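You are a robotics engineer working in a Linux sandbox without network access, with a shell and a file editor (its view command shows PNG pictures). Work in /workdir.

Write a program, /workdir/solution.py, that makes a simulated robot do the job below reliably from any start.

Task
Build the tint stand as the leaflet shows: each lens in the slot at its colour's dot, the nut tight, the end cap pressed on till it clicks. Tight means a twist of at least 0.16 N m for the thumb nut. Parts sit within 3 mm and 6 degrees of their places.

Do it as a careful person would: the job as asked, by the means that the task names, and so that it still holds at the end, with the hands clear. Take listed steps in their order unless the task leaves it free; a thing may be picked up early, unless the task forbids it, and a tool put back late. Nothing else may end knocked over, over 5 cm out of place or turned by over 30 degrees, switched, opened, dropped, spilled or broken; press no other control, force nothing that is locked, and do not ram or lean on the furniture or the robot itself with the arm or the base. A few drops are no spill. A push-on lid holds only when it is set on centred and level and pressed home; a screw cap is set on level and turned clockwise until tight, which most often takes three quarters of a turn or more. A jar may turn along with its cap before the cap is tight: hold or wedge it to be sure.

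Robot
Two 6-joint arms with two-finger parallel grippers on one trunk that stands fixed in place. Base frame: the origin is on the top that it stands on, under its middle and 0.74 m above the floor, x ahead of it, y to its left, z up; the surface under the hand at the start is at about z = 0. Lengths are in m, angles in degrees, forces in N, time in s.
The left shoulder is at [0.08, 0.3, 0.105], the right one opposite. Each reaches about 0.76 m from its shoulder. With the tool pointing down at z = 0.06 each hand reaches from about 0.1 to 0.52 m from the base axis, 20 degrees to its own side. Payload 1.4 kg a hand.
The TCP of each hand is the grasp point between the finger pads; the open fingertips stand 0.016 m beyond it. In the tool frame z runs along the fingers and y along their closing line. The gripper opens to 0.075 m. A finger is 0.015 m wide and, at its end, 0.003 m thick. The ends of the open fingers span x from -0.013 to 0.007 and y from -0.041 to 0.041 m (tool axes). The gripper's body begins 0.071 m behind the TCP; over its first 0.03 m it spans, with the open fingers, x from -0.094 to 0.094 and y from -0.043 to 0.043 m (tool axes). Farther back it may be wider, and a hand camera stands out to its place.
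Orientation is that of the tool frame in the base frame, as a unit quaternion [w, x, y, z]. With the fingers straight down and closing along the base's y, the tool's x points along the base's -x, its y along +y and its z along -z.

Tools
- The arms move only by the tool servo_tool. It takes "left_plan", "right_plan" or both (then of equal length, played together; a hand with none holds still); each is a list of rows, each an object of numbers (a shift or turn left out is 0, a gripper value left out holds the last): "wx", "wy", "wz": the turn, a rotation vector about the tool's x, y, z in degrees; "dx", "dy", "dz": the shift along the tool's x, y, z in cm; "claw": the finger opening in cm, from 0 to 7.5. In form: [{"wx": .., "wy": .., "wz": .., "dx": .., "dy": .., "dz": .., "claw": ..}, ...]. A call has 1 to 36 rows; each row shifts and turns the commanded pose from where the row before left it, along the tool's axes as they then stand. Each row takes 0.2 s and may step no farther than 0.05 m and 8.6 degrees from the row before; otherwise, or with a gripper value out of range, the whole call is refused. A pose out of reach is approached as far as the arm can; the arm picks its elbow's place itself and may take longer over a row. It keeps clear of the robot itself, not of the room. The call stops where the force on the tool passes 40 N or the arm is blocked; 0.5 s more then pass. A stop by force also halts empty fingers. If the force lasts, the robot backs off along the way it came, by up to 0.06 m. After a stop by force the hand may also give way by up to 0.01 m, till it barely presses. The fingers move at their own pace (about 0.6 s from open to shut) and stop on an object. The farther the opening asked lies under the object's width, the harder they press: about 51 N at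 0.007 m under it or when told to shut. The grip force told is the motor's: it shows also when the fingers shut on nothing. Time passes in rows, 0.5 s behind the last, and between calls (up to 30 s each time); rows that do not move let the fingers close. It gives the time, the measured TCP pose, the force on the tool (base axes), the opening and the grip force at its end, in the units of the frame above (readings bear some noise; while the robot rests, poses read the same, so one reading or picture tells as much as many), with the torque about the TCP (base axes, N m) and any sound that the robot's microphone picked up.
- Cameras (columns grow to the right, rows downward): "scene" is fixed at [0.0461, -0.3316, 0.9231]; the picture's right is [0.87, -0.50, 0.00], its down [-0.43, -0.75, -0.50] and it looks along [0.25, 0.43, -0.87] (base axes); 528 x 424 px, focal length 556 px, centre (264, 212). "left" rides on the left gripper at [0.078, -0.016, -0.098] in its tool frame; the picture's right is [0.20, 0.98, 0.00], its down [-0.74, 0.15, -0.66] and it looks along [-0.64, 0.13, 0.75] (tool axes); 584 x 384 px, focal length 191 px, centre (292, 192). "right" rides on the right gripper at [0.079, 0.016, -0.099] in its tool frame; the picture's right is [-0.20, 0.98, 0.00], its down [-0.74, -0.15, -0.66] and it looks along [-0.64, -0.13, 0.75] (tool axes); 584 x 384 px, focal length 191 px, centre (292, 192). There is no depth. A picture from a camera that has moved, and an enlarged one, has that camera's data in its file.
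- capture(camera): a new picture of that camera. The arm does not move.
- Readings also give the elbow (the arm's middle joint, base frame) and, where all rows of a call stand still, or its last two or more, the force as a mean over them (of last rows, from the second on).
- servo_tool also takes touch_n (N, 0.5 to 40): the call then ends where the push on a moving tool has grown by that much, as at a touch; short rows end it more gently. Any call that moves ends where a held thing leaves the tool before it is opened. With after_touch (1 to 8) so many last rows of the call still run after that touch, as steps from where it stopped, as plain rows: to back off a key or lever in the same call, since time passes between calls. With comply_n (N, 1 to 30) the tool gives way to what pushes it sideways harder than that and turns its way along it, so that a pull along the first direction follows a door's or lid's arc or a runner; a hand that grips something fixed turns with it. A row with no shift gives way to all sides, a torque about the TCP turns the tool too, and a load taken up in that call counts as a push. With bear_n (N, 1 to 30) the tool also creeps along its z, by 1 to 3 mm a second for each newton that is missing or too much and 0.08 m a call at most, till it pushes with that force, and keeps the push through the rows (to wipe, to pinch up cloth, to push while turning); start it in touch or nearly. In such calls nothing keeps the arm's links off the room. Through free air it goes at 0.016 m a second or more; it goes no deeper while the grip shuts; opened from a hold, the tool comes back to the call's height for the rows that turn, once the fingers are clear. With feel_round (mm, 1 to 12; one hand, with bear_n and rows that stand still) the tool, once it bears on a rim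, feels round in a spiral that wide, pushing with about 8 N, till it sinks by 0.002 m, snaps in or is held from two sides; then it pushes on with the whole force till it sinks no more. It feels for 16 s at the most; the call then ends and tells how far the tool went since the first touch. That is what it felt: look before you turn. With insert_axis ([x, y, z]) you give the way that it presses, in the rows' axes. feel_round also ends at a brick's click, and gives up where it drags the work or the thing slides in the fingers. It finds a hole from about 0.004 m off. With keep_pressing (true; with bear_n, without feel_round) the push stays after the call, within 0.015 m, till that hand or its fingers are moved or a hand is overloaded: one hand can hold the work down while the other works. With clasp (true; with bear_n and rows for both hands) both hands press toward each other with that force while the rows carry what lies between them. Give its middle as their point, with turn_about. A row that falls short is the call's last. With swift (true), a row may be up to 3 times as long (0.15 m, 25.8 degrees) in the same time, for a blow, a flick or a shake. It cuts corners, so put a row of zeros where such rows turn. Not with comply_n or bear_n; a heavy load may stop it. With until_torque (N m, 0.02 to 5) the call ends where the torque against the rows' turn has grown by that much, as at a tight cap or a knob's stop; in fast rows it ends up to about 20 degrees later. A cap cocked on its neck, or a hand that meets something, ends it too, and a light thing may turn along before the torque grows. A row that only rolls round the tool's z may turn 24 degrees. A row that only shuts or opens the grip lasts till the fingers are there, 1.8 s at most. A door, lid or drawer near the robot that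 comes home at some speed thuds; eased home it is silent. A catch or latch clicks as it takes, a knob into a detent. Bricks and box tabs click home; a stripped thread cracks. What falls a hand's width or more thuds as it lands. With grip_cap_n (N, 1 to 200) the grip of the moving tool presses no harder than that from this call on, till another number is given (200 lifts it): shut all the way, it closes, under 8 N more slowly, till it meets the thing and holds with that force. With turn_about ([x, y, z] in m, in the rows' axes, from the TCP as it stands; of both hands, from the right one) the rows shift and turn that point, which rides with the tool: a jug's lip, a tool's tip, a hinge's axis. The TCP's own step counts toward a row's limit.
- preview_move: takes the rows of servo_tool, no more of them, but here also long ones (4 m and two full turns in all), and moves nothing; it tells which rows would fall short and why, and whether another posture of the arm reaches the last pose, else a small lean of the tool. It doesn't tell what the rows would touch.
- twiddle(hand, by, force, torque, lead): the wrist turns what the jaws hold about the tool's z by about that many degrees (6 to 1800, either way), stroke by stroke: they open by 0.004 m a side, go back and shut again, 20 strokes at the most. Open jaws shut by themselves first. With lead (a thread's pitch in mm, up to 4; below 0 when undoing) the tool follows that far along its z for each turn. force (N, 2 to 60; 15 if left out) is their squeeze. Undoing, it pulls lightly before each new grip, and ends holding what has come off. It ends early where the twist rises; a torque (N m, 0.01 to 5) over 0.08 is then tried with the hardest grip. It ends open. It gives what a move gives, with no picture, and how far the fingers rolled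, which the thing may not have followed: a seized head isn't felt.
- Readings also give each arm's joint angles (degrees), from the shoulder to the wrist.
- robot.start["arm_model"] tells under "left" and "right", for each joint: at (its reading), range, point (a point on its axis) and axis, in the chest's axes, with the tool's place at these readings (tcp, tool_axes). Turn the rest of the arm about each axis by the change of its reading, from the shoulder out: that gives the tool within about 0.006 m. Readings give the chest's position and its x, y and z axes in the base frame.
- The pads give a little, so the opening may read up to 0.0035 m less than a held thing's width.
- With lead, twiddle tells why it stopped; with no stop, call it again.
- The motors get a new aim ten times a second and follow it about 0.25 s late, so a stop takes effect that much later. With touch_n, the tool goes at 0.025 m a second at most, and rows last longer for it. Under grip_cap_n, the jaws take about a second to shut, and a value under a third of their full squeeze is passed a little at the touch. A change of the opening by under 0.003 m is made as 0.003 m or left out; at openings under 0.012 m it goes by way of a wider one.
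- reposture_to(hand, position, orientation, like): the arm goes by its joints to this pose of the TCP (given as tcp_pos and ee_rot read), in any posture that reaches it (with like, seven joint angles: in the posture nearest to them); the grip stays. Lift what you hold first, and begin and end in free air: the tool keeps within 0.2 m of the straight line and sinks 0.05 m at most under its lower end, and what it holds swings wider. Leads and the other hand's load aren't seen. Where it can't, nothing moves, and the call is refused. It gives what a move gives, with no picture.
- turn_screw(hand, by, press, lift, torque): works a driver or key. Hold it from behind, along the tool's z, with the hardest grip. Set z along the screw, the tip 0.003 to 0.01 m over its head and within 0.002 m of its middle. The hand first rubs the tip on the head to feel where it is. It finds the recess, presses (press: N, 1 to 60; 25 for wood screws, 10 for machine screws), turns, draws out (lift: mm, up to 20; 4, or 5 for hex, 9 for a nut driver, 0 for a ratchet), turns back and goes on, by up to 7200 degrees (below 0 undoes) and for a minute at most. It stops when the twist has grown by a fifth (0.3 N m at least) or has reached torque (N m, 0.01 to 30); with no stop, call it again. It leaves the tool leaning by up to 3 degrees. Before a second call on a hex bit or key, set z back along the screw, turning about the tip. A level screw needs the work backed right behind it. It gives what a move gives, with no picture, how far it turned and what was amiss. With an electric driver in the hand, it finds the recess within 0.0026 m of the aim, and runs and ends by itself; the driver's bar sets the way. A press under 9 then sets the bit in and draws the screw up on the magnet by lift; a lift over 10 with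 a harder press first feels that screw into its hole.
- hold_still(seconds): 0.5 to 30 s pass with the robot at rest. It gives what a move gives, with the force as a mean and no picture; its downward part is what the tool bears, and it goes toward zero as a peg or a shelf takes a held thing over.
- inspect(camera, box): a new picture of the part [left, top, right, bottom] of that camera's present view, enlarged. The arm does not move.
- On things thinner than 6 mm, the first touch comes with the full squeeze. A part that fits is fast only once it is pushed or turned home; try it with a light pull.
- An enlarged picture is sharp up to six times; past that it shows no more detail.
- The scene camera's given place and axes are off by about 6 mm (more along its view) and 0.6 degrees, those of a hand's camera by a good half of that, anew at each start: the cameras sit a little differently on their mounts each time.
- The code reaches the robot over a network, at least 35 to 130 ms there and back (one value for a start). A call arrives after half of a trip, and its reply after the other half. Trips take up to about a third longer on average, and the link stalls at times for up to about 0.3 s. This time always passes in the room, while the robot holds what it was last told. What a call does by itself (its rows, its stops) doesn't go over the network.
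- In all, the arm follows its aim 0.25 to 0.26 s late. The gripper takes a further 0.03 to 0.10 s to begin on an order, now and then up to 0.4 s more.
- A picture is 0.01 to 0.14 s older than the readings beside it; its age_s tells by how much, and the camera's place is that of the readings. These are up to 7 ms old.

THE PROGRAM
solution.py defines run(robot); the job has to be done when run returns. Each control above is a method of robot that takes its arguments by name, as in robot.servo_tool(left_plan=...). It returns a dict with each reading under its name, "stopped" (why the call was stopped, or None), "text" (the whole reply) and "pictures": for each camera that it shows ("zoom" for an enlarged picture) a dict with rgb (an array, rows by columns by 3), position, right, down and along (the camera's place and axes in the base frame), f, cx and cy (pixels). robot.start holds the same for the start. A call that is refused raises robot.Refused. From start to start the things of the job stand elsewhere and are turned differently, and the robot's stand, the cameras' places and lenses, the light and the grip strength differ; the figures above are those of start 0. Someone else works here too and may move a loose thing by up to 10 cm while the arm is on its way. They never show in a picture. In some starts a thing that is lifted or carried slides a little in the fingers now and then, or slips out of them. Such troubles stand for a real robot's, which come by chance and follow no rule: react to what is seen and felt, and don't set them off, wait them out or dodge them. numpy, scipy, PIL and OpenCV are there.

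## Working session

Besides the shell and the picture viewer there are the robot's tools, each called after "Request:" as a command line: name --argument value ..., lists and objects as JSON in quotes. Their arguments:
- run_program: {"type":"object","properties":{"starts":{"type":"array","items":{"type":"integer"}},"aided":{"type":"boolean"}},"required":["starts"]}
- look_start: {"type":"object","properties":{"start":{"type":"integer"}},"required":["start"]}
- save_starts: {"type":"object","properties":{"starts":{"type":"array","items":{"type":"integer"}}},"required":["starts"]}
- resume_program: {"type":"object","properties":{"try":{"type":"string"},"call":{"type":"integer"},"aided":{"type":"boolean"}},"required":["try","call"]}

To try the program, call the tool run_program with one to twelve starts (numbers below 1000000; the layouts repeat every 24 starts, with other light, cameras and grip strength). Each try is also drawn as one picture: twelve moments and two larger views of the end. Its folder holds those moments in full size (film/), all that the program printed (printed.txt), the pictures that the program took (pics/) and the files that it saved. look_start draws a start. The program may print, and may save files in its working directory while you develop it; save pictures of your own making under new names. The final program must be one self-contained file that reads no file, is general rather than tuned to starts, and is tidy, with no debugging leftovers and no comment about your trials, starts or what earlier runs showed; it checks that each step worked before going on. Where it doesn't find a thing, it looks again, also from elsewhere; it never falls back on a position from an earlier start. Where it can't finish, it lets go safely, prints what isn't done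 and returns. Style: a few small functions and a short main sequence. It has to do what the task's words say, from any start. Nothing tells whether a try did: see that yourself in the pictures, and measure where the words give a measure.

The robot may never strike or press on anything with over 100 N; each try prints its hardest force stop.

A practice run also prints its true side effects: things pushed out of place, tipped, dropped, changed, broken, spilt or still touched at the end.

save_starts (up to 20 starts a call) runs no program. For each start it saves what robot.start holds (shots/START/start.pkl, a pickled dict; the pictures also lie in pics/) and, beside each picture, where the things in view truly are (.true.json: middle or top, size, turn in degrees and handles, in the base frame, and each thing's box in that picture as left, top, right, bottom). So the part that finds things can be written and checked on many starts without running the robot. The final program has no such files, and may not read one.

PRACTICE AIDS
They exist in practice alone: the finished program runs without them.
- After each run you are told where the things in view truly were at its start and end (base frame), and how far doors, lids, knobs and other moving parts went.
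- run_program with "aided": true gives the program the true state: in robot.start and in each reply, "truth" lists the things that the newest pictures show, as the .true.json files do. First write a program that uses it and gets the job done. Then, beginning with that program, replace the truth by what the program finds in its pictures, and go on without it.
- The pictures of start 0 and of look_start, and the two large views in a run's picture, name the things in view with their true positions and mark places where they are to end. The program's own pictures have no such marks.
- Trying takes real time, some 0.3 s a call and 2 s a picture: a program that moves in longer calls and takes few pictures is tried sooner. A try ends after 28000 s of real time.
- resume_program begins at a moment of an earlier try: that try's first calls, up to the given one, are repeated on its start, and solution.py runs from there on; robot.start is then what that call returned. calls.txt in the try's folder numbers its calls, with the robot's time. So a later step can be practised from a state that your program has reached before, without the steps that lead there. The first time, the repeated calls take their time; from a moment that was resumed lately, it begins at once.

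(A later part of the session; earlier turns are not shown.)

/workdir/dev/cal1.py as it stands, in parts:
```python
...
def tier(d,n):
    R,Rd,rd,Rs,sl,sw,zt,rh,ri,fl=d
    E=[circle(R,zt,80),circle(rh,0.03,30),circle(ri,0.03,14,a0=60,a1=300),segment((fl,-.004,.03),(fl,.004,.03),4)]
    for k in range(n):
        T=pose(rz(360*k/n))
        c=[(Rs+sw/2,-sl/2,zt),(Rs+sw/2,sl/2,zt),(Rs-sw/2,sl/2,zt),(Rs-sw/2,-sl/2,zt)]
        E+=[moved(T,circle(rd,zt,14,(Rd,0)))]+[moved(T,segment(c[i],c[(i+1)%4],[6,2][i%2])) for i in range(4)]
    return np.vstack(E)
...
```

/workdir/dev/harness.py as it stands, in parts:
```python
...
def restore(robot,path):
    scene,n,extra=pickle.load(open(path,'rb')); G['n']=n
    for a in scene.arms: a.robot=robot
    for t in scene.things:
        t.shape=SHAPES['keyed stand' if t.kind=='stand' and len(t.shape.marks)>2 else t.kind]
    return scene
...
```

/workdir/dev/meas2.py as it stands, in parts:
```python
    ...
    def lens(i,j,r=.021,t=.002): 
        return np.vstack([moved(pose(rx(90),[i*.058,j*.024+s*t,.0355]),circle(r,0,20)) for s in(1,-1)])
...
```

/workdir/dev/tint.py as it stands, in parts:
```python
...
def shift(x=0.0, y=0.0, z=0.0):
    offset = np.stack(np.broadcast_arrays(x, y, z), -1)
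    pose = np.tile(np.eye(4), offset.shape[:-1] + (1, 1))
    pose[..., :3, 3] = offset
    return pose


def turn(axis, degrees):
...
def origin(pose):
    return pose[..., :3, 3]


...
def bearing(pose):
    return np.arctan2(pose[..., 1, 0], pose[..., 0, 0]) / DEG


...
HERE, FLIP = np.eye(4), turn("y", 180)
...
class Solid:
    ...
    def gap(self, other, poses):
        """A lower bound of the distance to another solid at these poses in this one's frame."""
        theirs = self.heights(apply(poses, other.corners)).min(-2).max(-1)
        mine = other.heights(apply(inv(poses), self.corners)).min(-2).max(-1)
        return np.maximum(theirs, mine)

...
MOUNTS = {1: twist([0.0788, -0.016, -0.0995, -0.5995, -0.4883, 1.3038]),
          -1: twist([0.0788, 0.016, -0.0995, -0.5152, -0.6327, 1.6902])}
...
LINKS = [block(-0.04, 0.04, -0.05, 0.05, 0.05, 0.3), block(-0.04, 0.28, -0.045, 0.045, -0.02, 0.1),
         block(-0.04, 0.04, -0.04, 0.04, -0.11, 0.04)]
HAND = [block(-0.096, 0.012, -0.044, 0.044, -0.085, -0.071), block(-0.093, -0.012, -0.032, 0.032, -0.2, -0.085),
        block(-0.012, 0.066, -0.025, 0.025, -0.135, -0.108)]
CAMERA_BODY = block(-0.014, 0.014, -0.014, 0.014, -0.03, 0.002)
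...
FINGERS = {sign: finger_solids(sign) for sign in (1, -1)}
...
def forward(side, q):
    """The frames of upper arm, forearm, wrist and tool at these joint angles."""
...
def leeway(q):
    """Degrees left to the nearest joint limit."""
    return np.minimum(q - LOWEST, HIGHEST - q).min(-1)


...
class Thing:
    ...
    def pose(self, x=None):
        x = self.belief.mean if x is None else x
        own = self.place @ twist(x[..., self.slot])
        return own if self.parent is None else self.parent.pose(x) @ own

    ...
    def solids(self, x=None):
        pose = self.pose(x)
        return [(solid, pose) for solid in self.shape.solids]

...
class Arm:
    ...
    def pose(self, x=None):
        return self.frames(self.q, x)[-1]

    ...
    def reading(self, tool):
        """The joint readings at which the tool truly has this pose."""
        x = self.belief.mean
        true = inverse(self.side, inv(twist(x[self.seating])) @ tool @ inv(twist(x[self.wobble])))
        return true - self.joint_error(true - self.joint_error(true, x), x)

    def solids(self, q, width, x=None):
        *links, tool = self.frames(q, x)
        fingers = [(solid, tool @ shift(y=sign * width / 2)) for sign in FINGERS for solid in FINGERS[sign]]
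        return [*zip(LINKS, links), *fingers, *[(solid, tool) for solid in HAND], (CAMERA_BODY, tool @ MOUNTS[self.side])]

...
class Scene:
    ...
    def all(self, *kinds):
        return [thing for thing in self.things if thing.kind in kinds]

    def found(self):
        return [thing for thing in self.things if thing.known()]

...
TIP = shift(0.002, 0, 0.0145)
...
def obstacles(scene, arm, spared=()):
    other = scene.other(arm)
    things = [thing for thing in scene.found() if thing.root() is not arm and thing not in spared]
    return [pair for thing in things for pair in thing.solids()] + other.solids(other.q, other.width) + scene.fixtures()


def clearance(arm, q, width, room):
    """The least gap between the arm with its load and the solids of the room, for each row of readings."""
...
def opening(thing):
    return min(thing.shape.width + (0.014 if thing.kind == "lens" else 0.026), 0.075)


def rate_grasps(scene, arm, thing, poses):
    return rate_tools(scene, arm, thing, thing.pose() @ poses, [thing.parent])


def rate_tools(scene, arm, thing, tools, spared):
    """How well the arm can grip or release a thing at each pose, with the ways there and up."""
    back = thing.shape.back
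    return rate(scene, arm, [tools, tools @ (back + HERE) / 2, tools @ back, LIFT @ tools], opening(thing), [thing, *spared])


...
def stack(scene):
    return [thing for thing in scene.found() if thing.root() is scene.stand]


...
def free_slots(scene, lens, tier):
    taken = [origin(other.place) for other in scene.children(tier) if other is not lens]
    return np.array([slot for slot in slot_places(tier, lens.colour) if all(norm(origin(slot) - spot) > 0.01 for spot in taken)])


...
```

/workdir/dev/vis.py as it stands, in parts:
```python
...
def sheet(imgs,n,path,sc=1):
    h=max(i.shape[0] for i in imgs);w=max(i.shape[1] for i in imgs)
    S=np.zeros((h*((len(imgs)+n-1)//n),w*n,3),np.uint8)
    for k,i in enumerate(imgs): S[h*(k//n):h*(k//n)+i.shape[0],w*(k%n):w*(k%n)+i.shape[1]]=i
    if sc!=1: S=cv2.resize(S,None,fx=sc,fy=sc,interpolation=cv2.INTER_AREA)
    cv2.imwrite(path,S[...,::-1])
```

```bash
cd /workdir; cat > dev/why.py <<'EOF'
import sys; sys.path.insert(0,'/workdir/dev')
from harness import *
def load(p):
    class R: pass
    return restore(R(),p)
if __name__=='__main__':
  for p,c in (('runs/049_start3/ck_234.pkl','teal'),('runs/049_start4/ck_485.pkl','orange')):
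    scene=load(p); lens=[l for l in scene.all('lens') if l.colour==c][0]; tier=scene.all('large tier')[0]
    slots=free_slots(scene,lens,tier); print(c,origin(lens.pose()),bearing(lens.pose()),origin(tier.pose()@slots),bearing(tier.pose()@slots))
    for lean in (42,28,14,0,-14):
        poses=shift(z=lens.shape.grip) @ turn("z", np.array([0,180])) @ turn("y", -lean) @ FLIP @ inv(TIP)
        for arm in scene.arms:
            print(lean,arm.name,rate_grasps(scene,arm,lens,poses).round(1),rate_tools(scene,arm,lens,tier.pose()@slots@poses[0],stack(scene)).round(1),rate_tools(scene,arm,lens,tier.pose()@slots@poses[0],[tier]).round(1),leeway(arm.reading(tier.pose()@slots@poses[0])).round())
EOF
python3 dev/why.py
```

```text
teal [ 0.5161 -0.2386  0.0059] 104.45857994834768 [[0.2404 0.0588 0.0317]
 [0.2404 0.0588 0.0317]] [179.7726  -0.2274]
42 left [-inf -inf] [-inf -inf] [-inf -inf] [-28.  48.]
42 right [-inf -inf] [-inf -3.4] [-inf -3.6] [-26.  36.]
28 left [-inf -inf] [-inf  -3.] [-inf -3.6] [-18.  41.]
28 right [-inf -inf] [-inf -2.5] [-inf -3.6] [-9. 29.]
14 left [-inf -inf] [-inf -2.4] [-inf -3.5] [-9. 33.]
14 right [-inf -inf] [-inf -2.5] [-inf -3.7] [-1. 21.]
0 left [-inf -inf] [-inf -2.4] [-inf -3.5] [-0. 24.]
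0 right [-inf -inf] [-3.2 -inf] [-4.3 -inf] [ 6. 11.]
-14 left [-inf -inf] [-3.1 -2.8] [-4.5 -3.6] [ 7. 14.]
-14 right [-3.6 -inf] [-3.1 -inf] [-4.3 -inf] [11. -1.]
orange [ 0.494  -0.2739  0.0057] 89.09797621524282 [[ 0.285  -0.04    0.0319]
 [ 0.285  -0.04    0.0319]] [  45.9991 -134.0009]
42 left [-inf -inf] [-inf -2.7] [-inf -3.8] [-9. 22.]
42 right [-inf -inf] [-2.2 -inf] [-3.2 -inf] [ 43. -60.]
28 left [-inf -inf] [-inf -2.6] [-inf -3.7] [ 3. 22.]
28 right [-inf -inf] [-2.2 -inf] [-3.2 -inf] [ 48. -59.]
14 left [-inf -inf] [-inf -2.7] [-inf -3.8] [11. 19.]
14 right [-inf -inf] [-2.2 -inf] [-3.2 -inf] [ 30. -59.]
0 left [-inf -inf] [-2.9 -2.9] [-4. -4.] [17. 15.]
0 right [-inf -inf] [ -3. -inf] [ -4. -inf] [ 11. -58.]
-14 left [-inf -inf] [-2.7 -inf] [-4.2 -inf] [21.  9.]
-14 right [-inf -4.1] [-inf -inf] [-inf -inf] [ -9. -58.]
```

```bash
cd /workdir; cat > dev/why2.py <<'EOF'
from why import *
for p,c in (('runs/049_start3/ck_234.pkl','teal'),('runs/049_start4/ck_485.pkl','orange')):
    scene=load(p); lens=[l for l in scene.all('lens') if l.colour==c][0]; arm=scene.arms[1]
    print(c,origin(lens.pose()),bearing(lens.pose()),'leaflet',origin(scene.all('leaflet')[0].pose()),bearing(scene.all('leaflet')[0].pose()))
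    for az in 0,180:
      for lean in (42,28,14,0,-14,-28):
        t=lens.pose()@shift(z=lens.shape.grip) @ turn("z", az) @ turn("y", -lean) @ FLIP @ inv(TIP)
        q=arm.reading(np.array([t,t@lens.shape.back,LIFT@t]))
        room=obstacles(scene,arm,[lens,lens.parent])
        g=clearance(arm,q,opening(lens),room)
        worst=[(str(th),round(1000*clearance(arm,q,opening(lens),th.solids()).min())) for th in scene.found() if th not in (lens,lens.parent)]
        print(az,lean,leeway(q).round(),q[0].round(),(g*1000).round(),sorted(worst,key=lambda w:w[1])[:2])
EOF
cd dev; sed -i "s#'runs/#'../runs/#g" why2.py; python3 why2.py
```

```text
teal [ 0.5161 -0.2386  0.0059] 104.45857994834768 leaflet [ 0.5086  0.0809 -0.    ] 1.9810376694656087
0 42 [-13. -27. -25.] [ -4.  61.  32. 101.  40. 114.] [11. 22. 30.] [('red lens', 11), ('purple lens', 11)]
0 28 [ -0. -15.  -9.] [  1.  51.  46.  88.  28. 105.] [29. 30. 30.] [('brown lens', 29), ('yellow lens', 29)]
0 14 [ 7. -3. -0.] [ 6. 46. 53. 81. 14. 98.] [30. 30. 30.] [('large tier', 30), ('small tier', 30)]
0 0 [12.  3.  5.] [12. 44. 58. 76.  0. 93.] [14. 29. 26.] [('leaflet', 14), ('large tier', 30)]
0 -14 [14.  5.  7.] [ 17.  45.  60.  74. -14.  87.] [18. 30. 30.] [('leaflet', 18), ('large tier', 30)]
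0 -28 [14.  5.  8.] [ 22.  48.  61.  74. -28.  82.] [18. 30. 30.] [('leaflet', 18), ('large tier', 30)]
180 42 [10. -1.  3.] [ 17.  46.  58.  78. -42. -94.] [26. 30. 30.] [('leaflet', 26), ('large tier', 30)]
180 28 [12.  3.  5.] [ 12.  44.  58.  76. -28. -87.] [30. 30. 30.] [('large tier', 30), ('small tier', 30)]
180 14 [11.  2.  4.] [  6.  45.  55.  77. -14. -81.] [30. 30. 30.] [('large tier', 30), ('small tier', 30)]
180 0 [ 8. -2.  0.] [  1.  48.  51.  80.   0. -76.] [24. 30. 30.] [('brown lens', 24), ('large tier', 30)]
180 -14 [  3. -12.  -6.] [ -4.  54.  44.  85.  14. -71.] [15. 30. 30.] [('brown lens', 15), ('yellow lens', 26)]
180 -28 [ -7. -20. -19.] [ -8.  64.  32.  95.  26. -65.] [ 7. 24. 29.] [('red lens', 7), ('brown lens', 7)]
orange [ 0.494  -0.2739  0.0057] 89.09797621524282 leaflet [ 0.5357 -0.0238  0.0001] 0.05163007193341464
0 42 [ 5. -5. -1.] [-10.  43.  65.  83.  42.  98.] [23. 23. 30.] [('red lens', 23), ('large tier', 30)]
0 28 [9. 1. 3.] [-4. 40. 67. 79. 29. 90.] [29. 30. 30.] [('red lens', 29), ('large tier', 30)]
0 14 [10.  2.  4.] [ 2. 39. 66. 78. 15. 84.] [30. 30. 30.] [('large tier', 30), ('small tier', 30)]
0 0 [9. 1. 3.] [ 7. 41. 64. 79.  1. 78.] [30. 30. 30.] [('large tier', 30), ('small tier', 30)]
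0 -14 [ 6. -3. -0.] [ 13.  45.  61.  82. -13.  73.] [26. 30. 30.] [('grey lens', 26), ('large tier', 30)]
0 -28 [  1. -10.  -6.] [ 17.  52.  55.  87. -26.  66.] [22. 30. 30.] [('grey lens', 22), ('leaflet', 26)]
180 42 [ -6. -18. -13.] [  13.   49.   54.   94.  -40. -111.] [23. 30. 30.] [('grey lens', 23), ('large tier', 30)]
180 28 [ 3. -7. -4.] [   7.   43.   61.   85.  -27. -103.] [29. 30. 30.] [('grey lens', 29), ('large tier', 30)]
180 14 [ 8. -1.  1.] [  1.  40.  65.  80. -13. -96.] [30. 30. 30.] [('large tier', 30), ('small tier', 30)]
180 0 [11.  2.  4.] [ -4.  39.  67.  77.   1. -90.] [24. 30. 30.] [('red lens', 24), ('large tier', 30)]
180 -14 [11.  3.  5.] [-10.  41.  68.  77.  15. -84.] [15. 30. 30.] [('red lens', 15), ('large tier', 30)]
180 -28 [10.  1.  4.] [-15.  45.  67.  78.  28. -78.] [ 7. 26. 29.] [('red lens', 7), ('large tier', 30)]
```

```bash
cd /workdir; grep -v '  fit' runs/049_start0/log.txt | grep -A22 -m1 'stop time' | cut -c1-200; grep station runs/049_start0/log.txt; python3 - <<'EOF'
import sys,json; sys.path.insert(0,'dev')
from harness import *
P=[json.loads(l) for l in open('runs/049_start0/plays.jsonl')]
L=[p for p in P if p['side']==1][-6:]; R=[p for p in P if p['side']==-1][-1]
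def solids(side,q,width):
    *links,tool=forward(side,np.array(q))
    f=[(s,tool@shift(y=sg*width/2)) for sg in FINGERS for s in FINGERS[sg]]
    return [*zip(LINKS,links),*f,*[(s,tool) for s in HAND],(CAMERA_BODY,tool@MOUNTS[side])]
for l in L:
    g=sorted((float(a.gap(b,inv(pa)@pb)),i,j) for i,(a,pa) in enumerate(solids(1,l['q'],.02)) for j,(b,pb) in enumerate(solids(-1,R['q'],.066)))
    print(l['n'],np.round(l['q']),np.round(l['aim']),l['pos'],g[:3])
print(np.round(R['q']),R['pos'])
EOF
```

```text
[91 160s] stop time: 159.8
left_tcp_pos: [0.2504, -0.1828, 0.0633]
left_ee_rot: [0.228, 0.536, 0.8, -0.141]
left_wrist_force: [-3.3, 7.2, -1.5]
left_ft_torque: [-0.07, -0.04, 0.06]
left_grip_width: 0.0208
left_finger_force: 51.0
left_joint angles: [69.0, 37.7, 0.0, 71.0, 40.2, 91.8, 0.9]
left_elbow: [0.1251, 0.1299, 0.3139]
left hand out of reach, approached as far as the arm can: row 6 (row 6: the arm would meet the other arm; short by 0.004 m and 1.0 degrees)
right_tcp_pos: [0.3067, -0.2559, 0.255]
right_ee_rot: [0.241, -0.51, 0.823, 0.074]
right_wrist_force: [2.3, 0.7, 1.0]
right_ft_torque: [-0.02, -0.06, -0.02]
right_grip_width: 0.0662
right_finger_force: 0.0
right_joint angles: [5.0, -12.1, 0.0, 85.8, 84.4, 70.3, -54.7]
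right_elbow: [0.0249, -0.3031, 0.3631]
left joints allow a turn about the tool's z of: [120.0, -120.0]
chest position: [-0.0002, -0.0001, 0.1051]
chest axes: [[1.0, 0.0, 0.0], [0.0, 1.0, 0.0], [0.0, 0.0, 1.0]]
[91 160s] !! Trouble in set_down the left arm was stopped: out of reach
[91 160s] !! Trouble in carry_to the left arm was stopped: out of reach
[62 109s] station [ 0.245 -0.005] 0.033988188851034995 ['collar', 'spacer']
89 [-57.  26.  90.  33.   3.   3.] [-57.  26.  90.  33.   3.   3.] [0.3212, -0.0919, 0.0613] [(0.05612941867699195, 1, 6), (0.06067865409326506, 1, 11), (0.06929643340639176, 1, 5)]
91 [-69.  38.  71.  40.   2.   1.] [-69.  38.  71.  40.   2.   1.] [0.2504, -0.1828, 0.0633] [(0.02993595302965113, 1, 6), (0.03330416385174892, 1, 5), (0.03624699076817073, 1, 11)]
92 [-69.  38.  71.  40.   2.   1.] [-69.  38.  71.  40.   2.   1.] [0.2504, -0.1827, 0.0633] [(0.029822902391714923, 1, 6), (0.03314909952900374, 1, 5), (0.03615426127826554, 1, 11)]
93 [-69.  38.  71.  40.   2.   1.] [-69.  38.  71.  40.   2.   1.] [0.2504, -0.1827, 0.0633] [(0.029822902391714923, 1, 6), (0.03314909952900374, 1, 5), (0.03615426127826554, 1, 11)]
94 [-69.  38.  71.  40.   2.   1.] [-69.  38.  71.  40.   2.   1.] [0.2504, -0.1828, 0.0633] [(0.029756518622141126, 1, 6), (0.033091434420500464, 1, 5), (0.03609241433944932, 1, 11)]
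95 [-69.  38.  71.  40.   2.   1.] [-69.  38.  71.  40.   2.   1.] [0.2504, -0.1828, 0.0633] [(0.029756518622141126, 1, 6), (0.033091434420500464, 1, 5), (0.03609241433944932, 1, 11)]
[  5. -12.  86.  85.  20.  55.] [0.3075, -0.2558, 0.2552]
```

View /workdir/runs/049_start0/film.png

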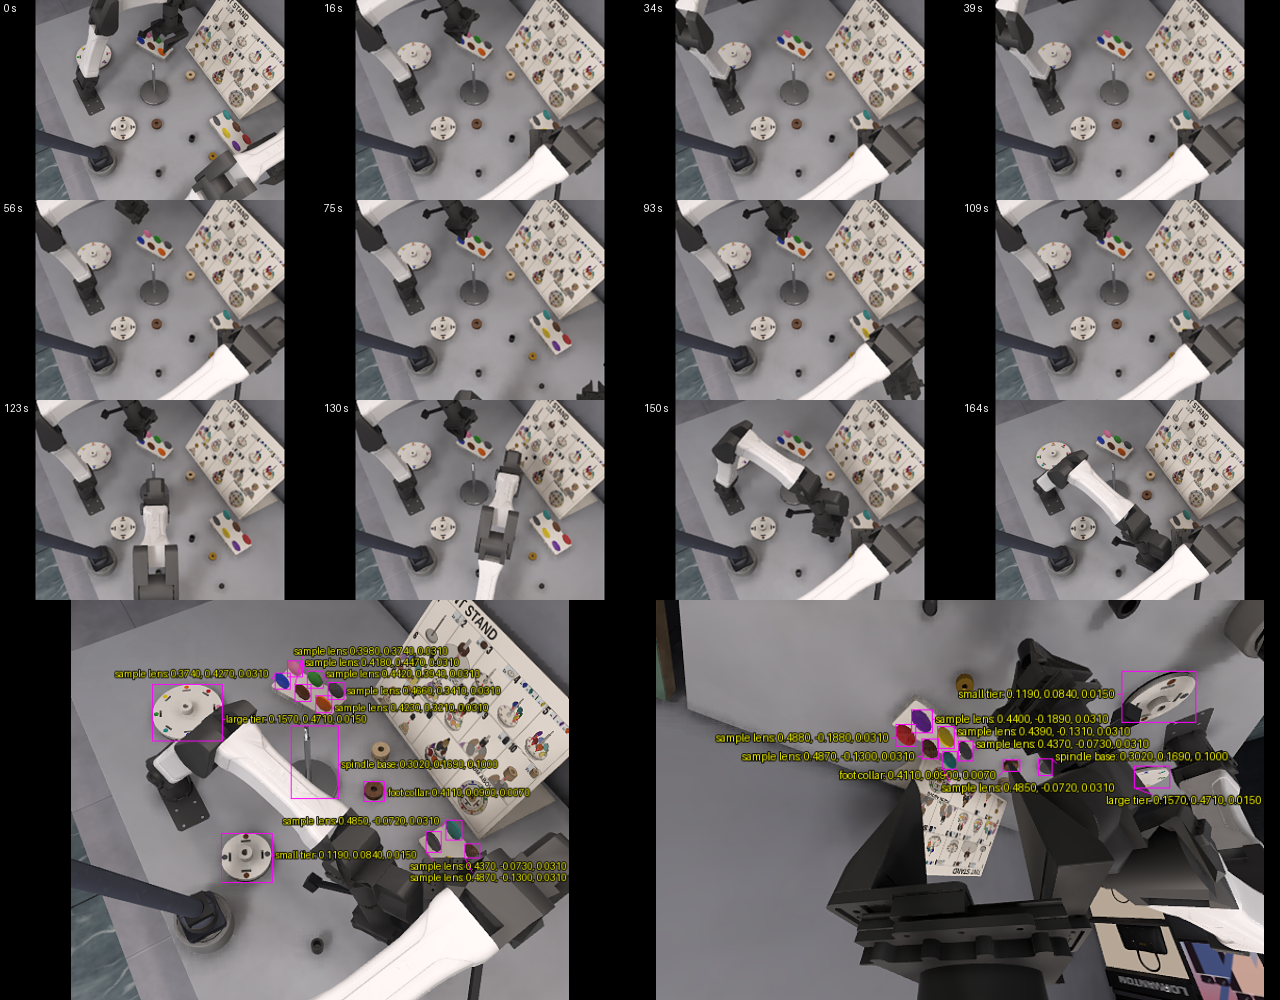

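```bash
cd /workdir; sed -n '114,130p' runs/049_start2/calls.txt; python3 - <<'EOF'
import sys,glob,json; sys.path.insert(0,'dev')
import vis,cv2,numpy as np
for l in open('runs/049_start2/plays.jsonl'):
    p=json.loads(l)
    if 116<=p['n']<=131 or 150<=p['n']<=167: print(p['n'],p['pos'],p['F'],np.round(np.array(p['aim'])-p['q'],1))
fs=[f for f in sorted(glob.glob('runs/049_start2/ov/*stand.jpg')) if int(f.split('/')[-1][:4]) in (117,122,153,161,163,168)]
seen=set(); fs=[f for f in fs if not (f.split('/')[-1][:4] in seen or seen.add(f.split('/')[-1][:4]))]
vis.sheet([cv2.imread(f)[...,::-1] for f in fs],3,'v.png',1)
EOF
```

```text
114 213.5 s servo_tool
115 214.5 s servo_tool
116 220.6 s servo_tool
117 220.7 s inspect
118 223.3 s servo_tool
119 224.9 s servo_tool
120 226.5 s servo_tool
121 228.1 s servo_tool
122 228.2 s inspect
123 230.4 s servo_tool
124 232.0 s servo_tool
125 233.0 s servo_tool
126 235.4 s servo_tool
127 237.4 s servo_tool
128 239.4 s servo_tool
129 241.4 s servo_tool
130 243.1 s servo_tool
116 [0.1665, 0.1654, 0.2024] [3.0, 7.7, 4.4] [-0.  -0.7  1.2 -0.7  0.   0.1]
118 [0.1695, 0.1806, 0.1686] [2.6, 5.9, 3.4] [ 0.2  0.5 -1.2  0.4 -0.1 -0.2]
119 [0.1681, 0.1837, 0.1744] [-1.5, -9.0, -4.4] [-0.1 -0.1  0.9 -0.4 -0.1 -0.1]
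120 [0.1686, 0.1824, 0.1666] [2.6, 9.9, 3.3] [ 0.   0.  -0.9  0.6  0.   0.1]
121 [0.1694, 0.1834, 0.171] [-1.0, -0.2, -3.4] [ 0.1 -0.   0.   0.2  0.   0.1]
123 [0.1687, 0.1905, 0.1566] [0.1, -0.6, 1.6] [-0.1  0.4  0.1 -0.4  0.2 -0. ]
124 [0.1688, 0.1925, 0.1529] [0.2, -1.5, 0.6] [-0.  -0.1  0.1 -0.1 -0.1 -0. ]
126 [0.1663, 0.1801, 0.1664] [-3.2, -12.0, -18.4] [ 0.  -0.5 -1.  -2.3  0.5 -0. ]
127 [0.1675, 0.2029, 0.1915] [-0.3, 2.7, -0.4] [ 0.1  0.5  0.5  2.8 -1.   0.2]
128 [0.1679, 0.2034, 0.1889] [-1.6, -5.9, 0.4] [-0.  -0.3  1.5  2.1 -0.7  0. ]
129 [0.1677, 0.2022, 0.1878] [0.2, 8.2, 10.7] [-0.1  1.2 -1.5  3.9 -0.5  0.1]
130 [0.3071, 0.2561, 0.2522] [2.1, -1.3, 2.9] [-0.6  0.1 -0.5 -0.2  0.7  0.6]
150 [0.1737, 0.1566, 0.206] [1.8, 3.2, 3.3] [ 0.3  0.   0.3 -0.1  0.2 -0.1]
152 [0.1683, 0.1774, 0.1694] [-2.3, -7.7, -4.4] [-0.   0.1 -0.5  0.6  0.   0.1]
154 [0.167, 0.1836, 0.1534] [0.3, -0.9, 2.7] [ 0.1  0.4 -0.3 -0.3  0.  -0.3]
155 [0.1678, 0.1896, 0.1541] [-2.2, -8.6, -3.4] [ 0.1 -0.7  1.4 -0.2 -0.1 -0.1]
156 [0.165, 0.1844, 0.1513] [0.9, -0.2, 0.1] [-0.1  0.3 -0.6  0.1  0.1  0.4]
157 [0.1662, 0.1852, 0.1524] [-1.8, -8.4, -3.8] [-0.   0.1 -0.2 -0.   0.1  0.1]
159 [0.1653, 0.1733, 0.1679] [-3.8, -11.7, -19.5] [-0.  -1.  -0.  -3.2  0.8 -0.2]
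160 [0.1675, 0.1825, 0.1761] [-1.2, -3.1, -16.8] [ 0.1 -0.3 -0.2 -0.6  0.2 -0. ]
162 [0.2311, -0.0, 0.179] [1.5, 3.3, -11.1] [-0.1  0.3 -0.5 -1.  -0.7 -0.1]
164 [0.2362, 0.0035, 0.1603] [2.1, 4.1, -10.8] [ 0.1  0.1  0.1 -0.3 -0.2  0.2]
165 [0.237, 0.005, 0.1538] [2.2, 5.2, -5.3] [-0.   0.1  0.2 -0.  -0.1  0.1]
167 [0.2329, -0.0035, 0.2209] [0.1, 1.9, 0.1] [-0.1  0.9  0.6  5.1  0.  -0.1]
```

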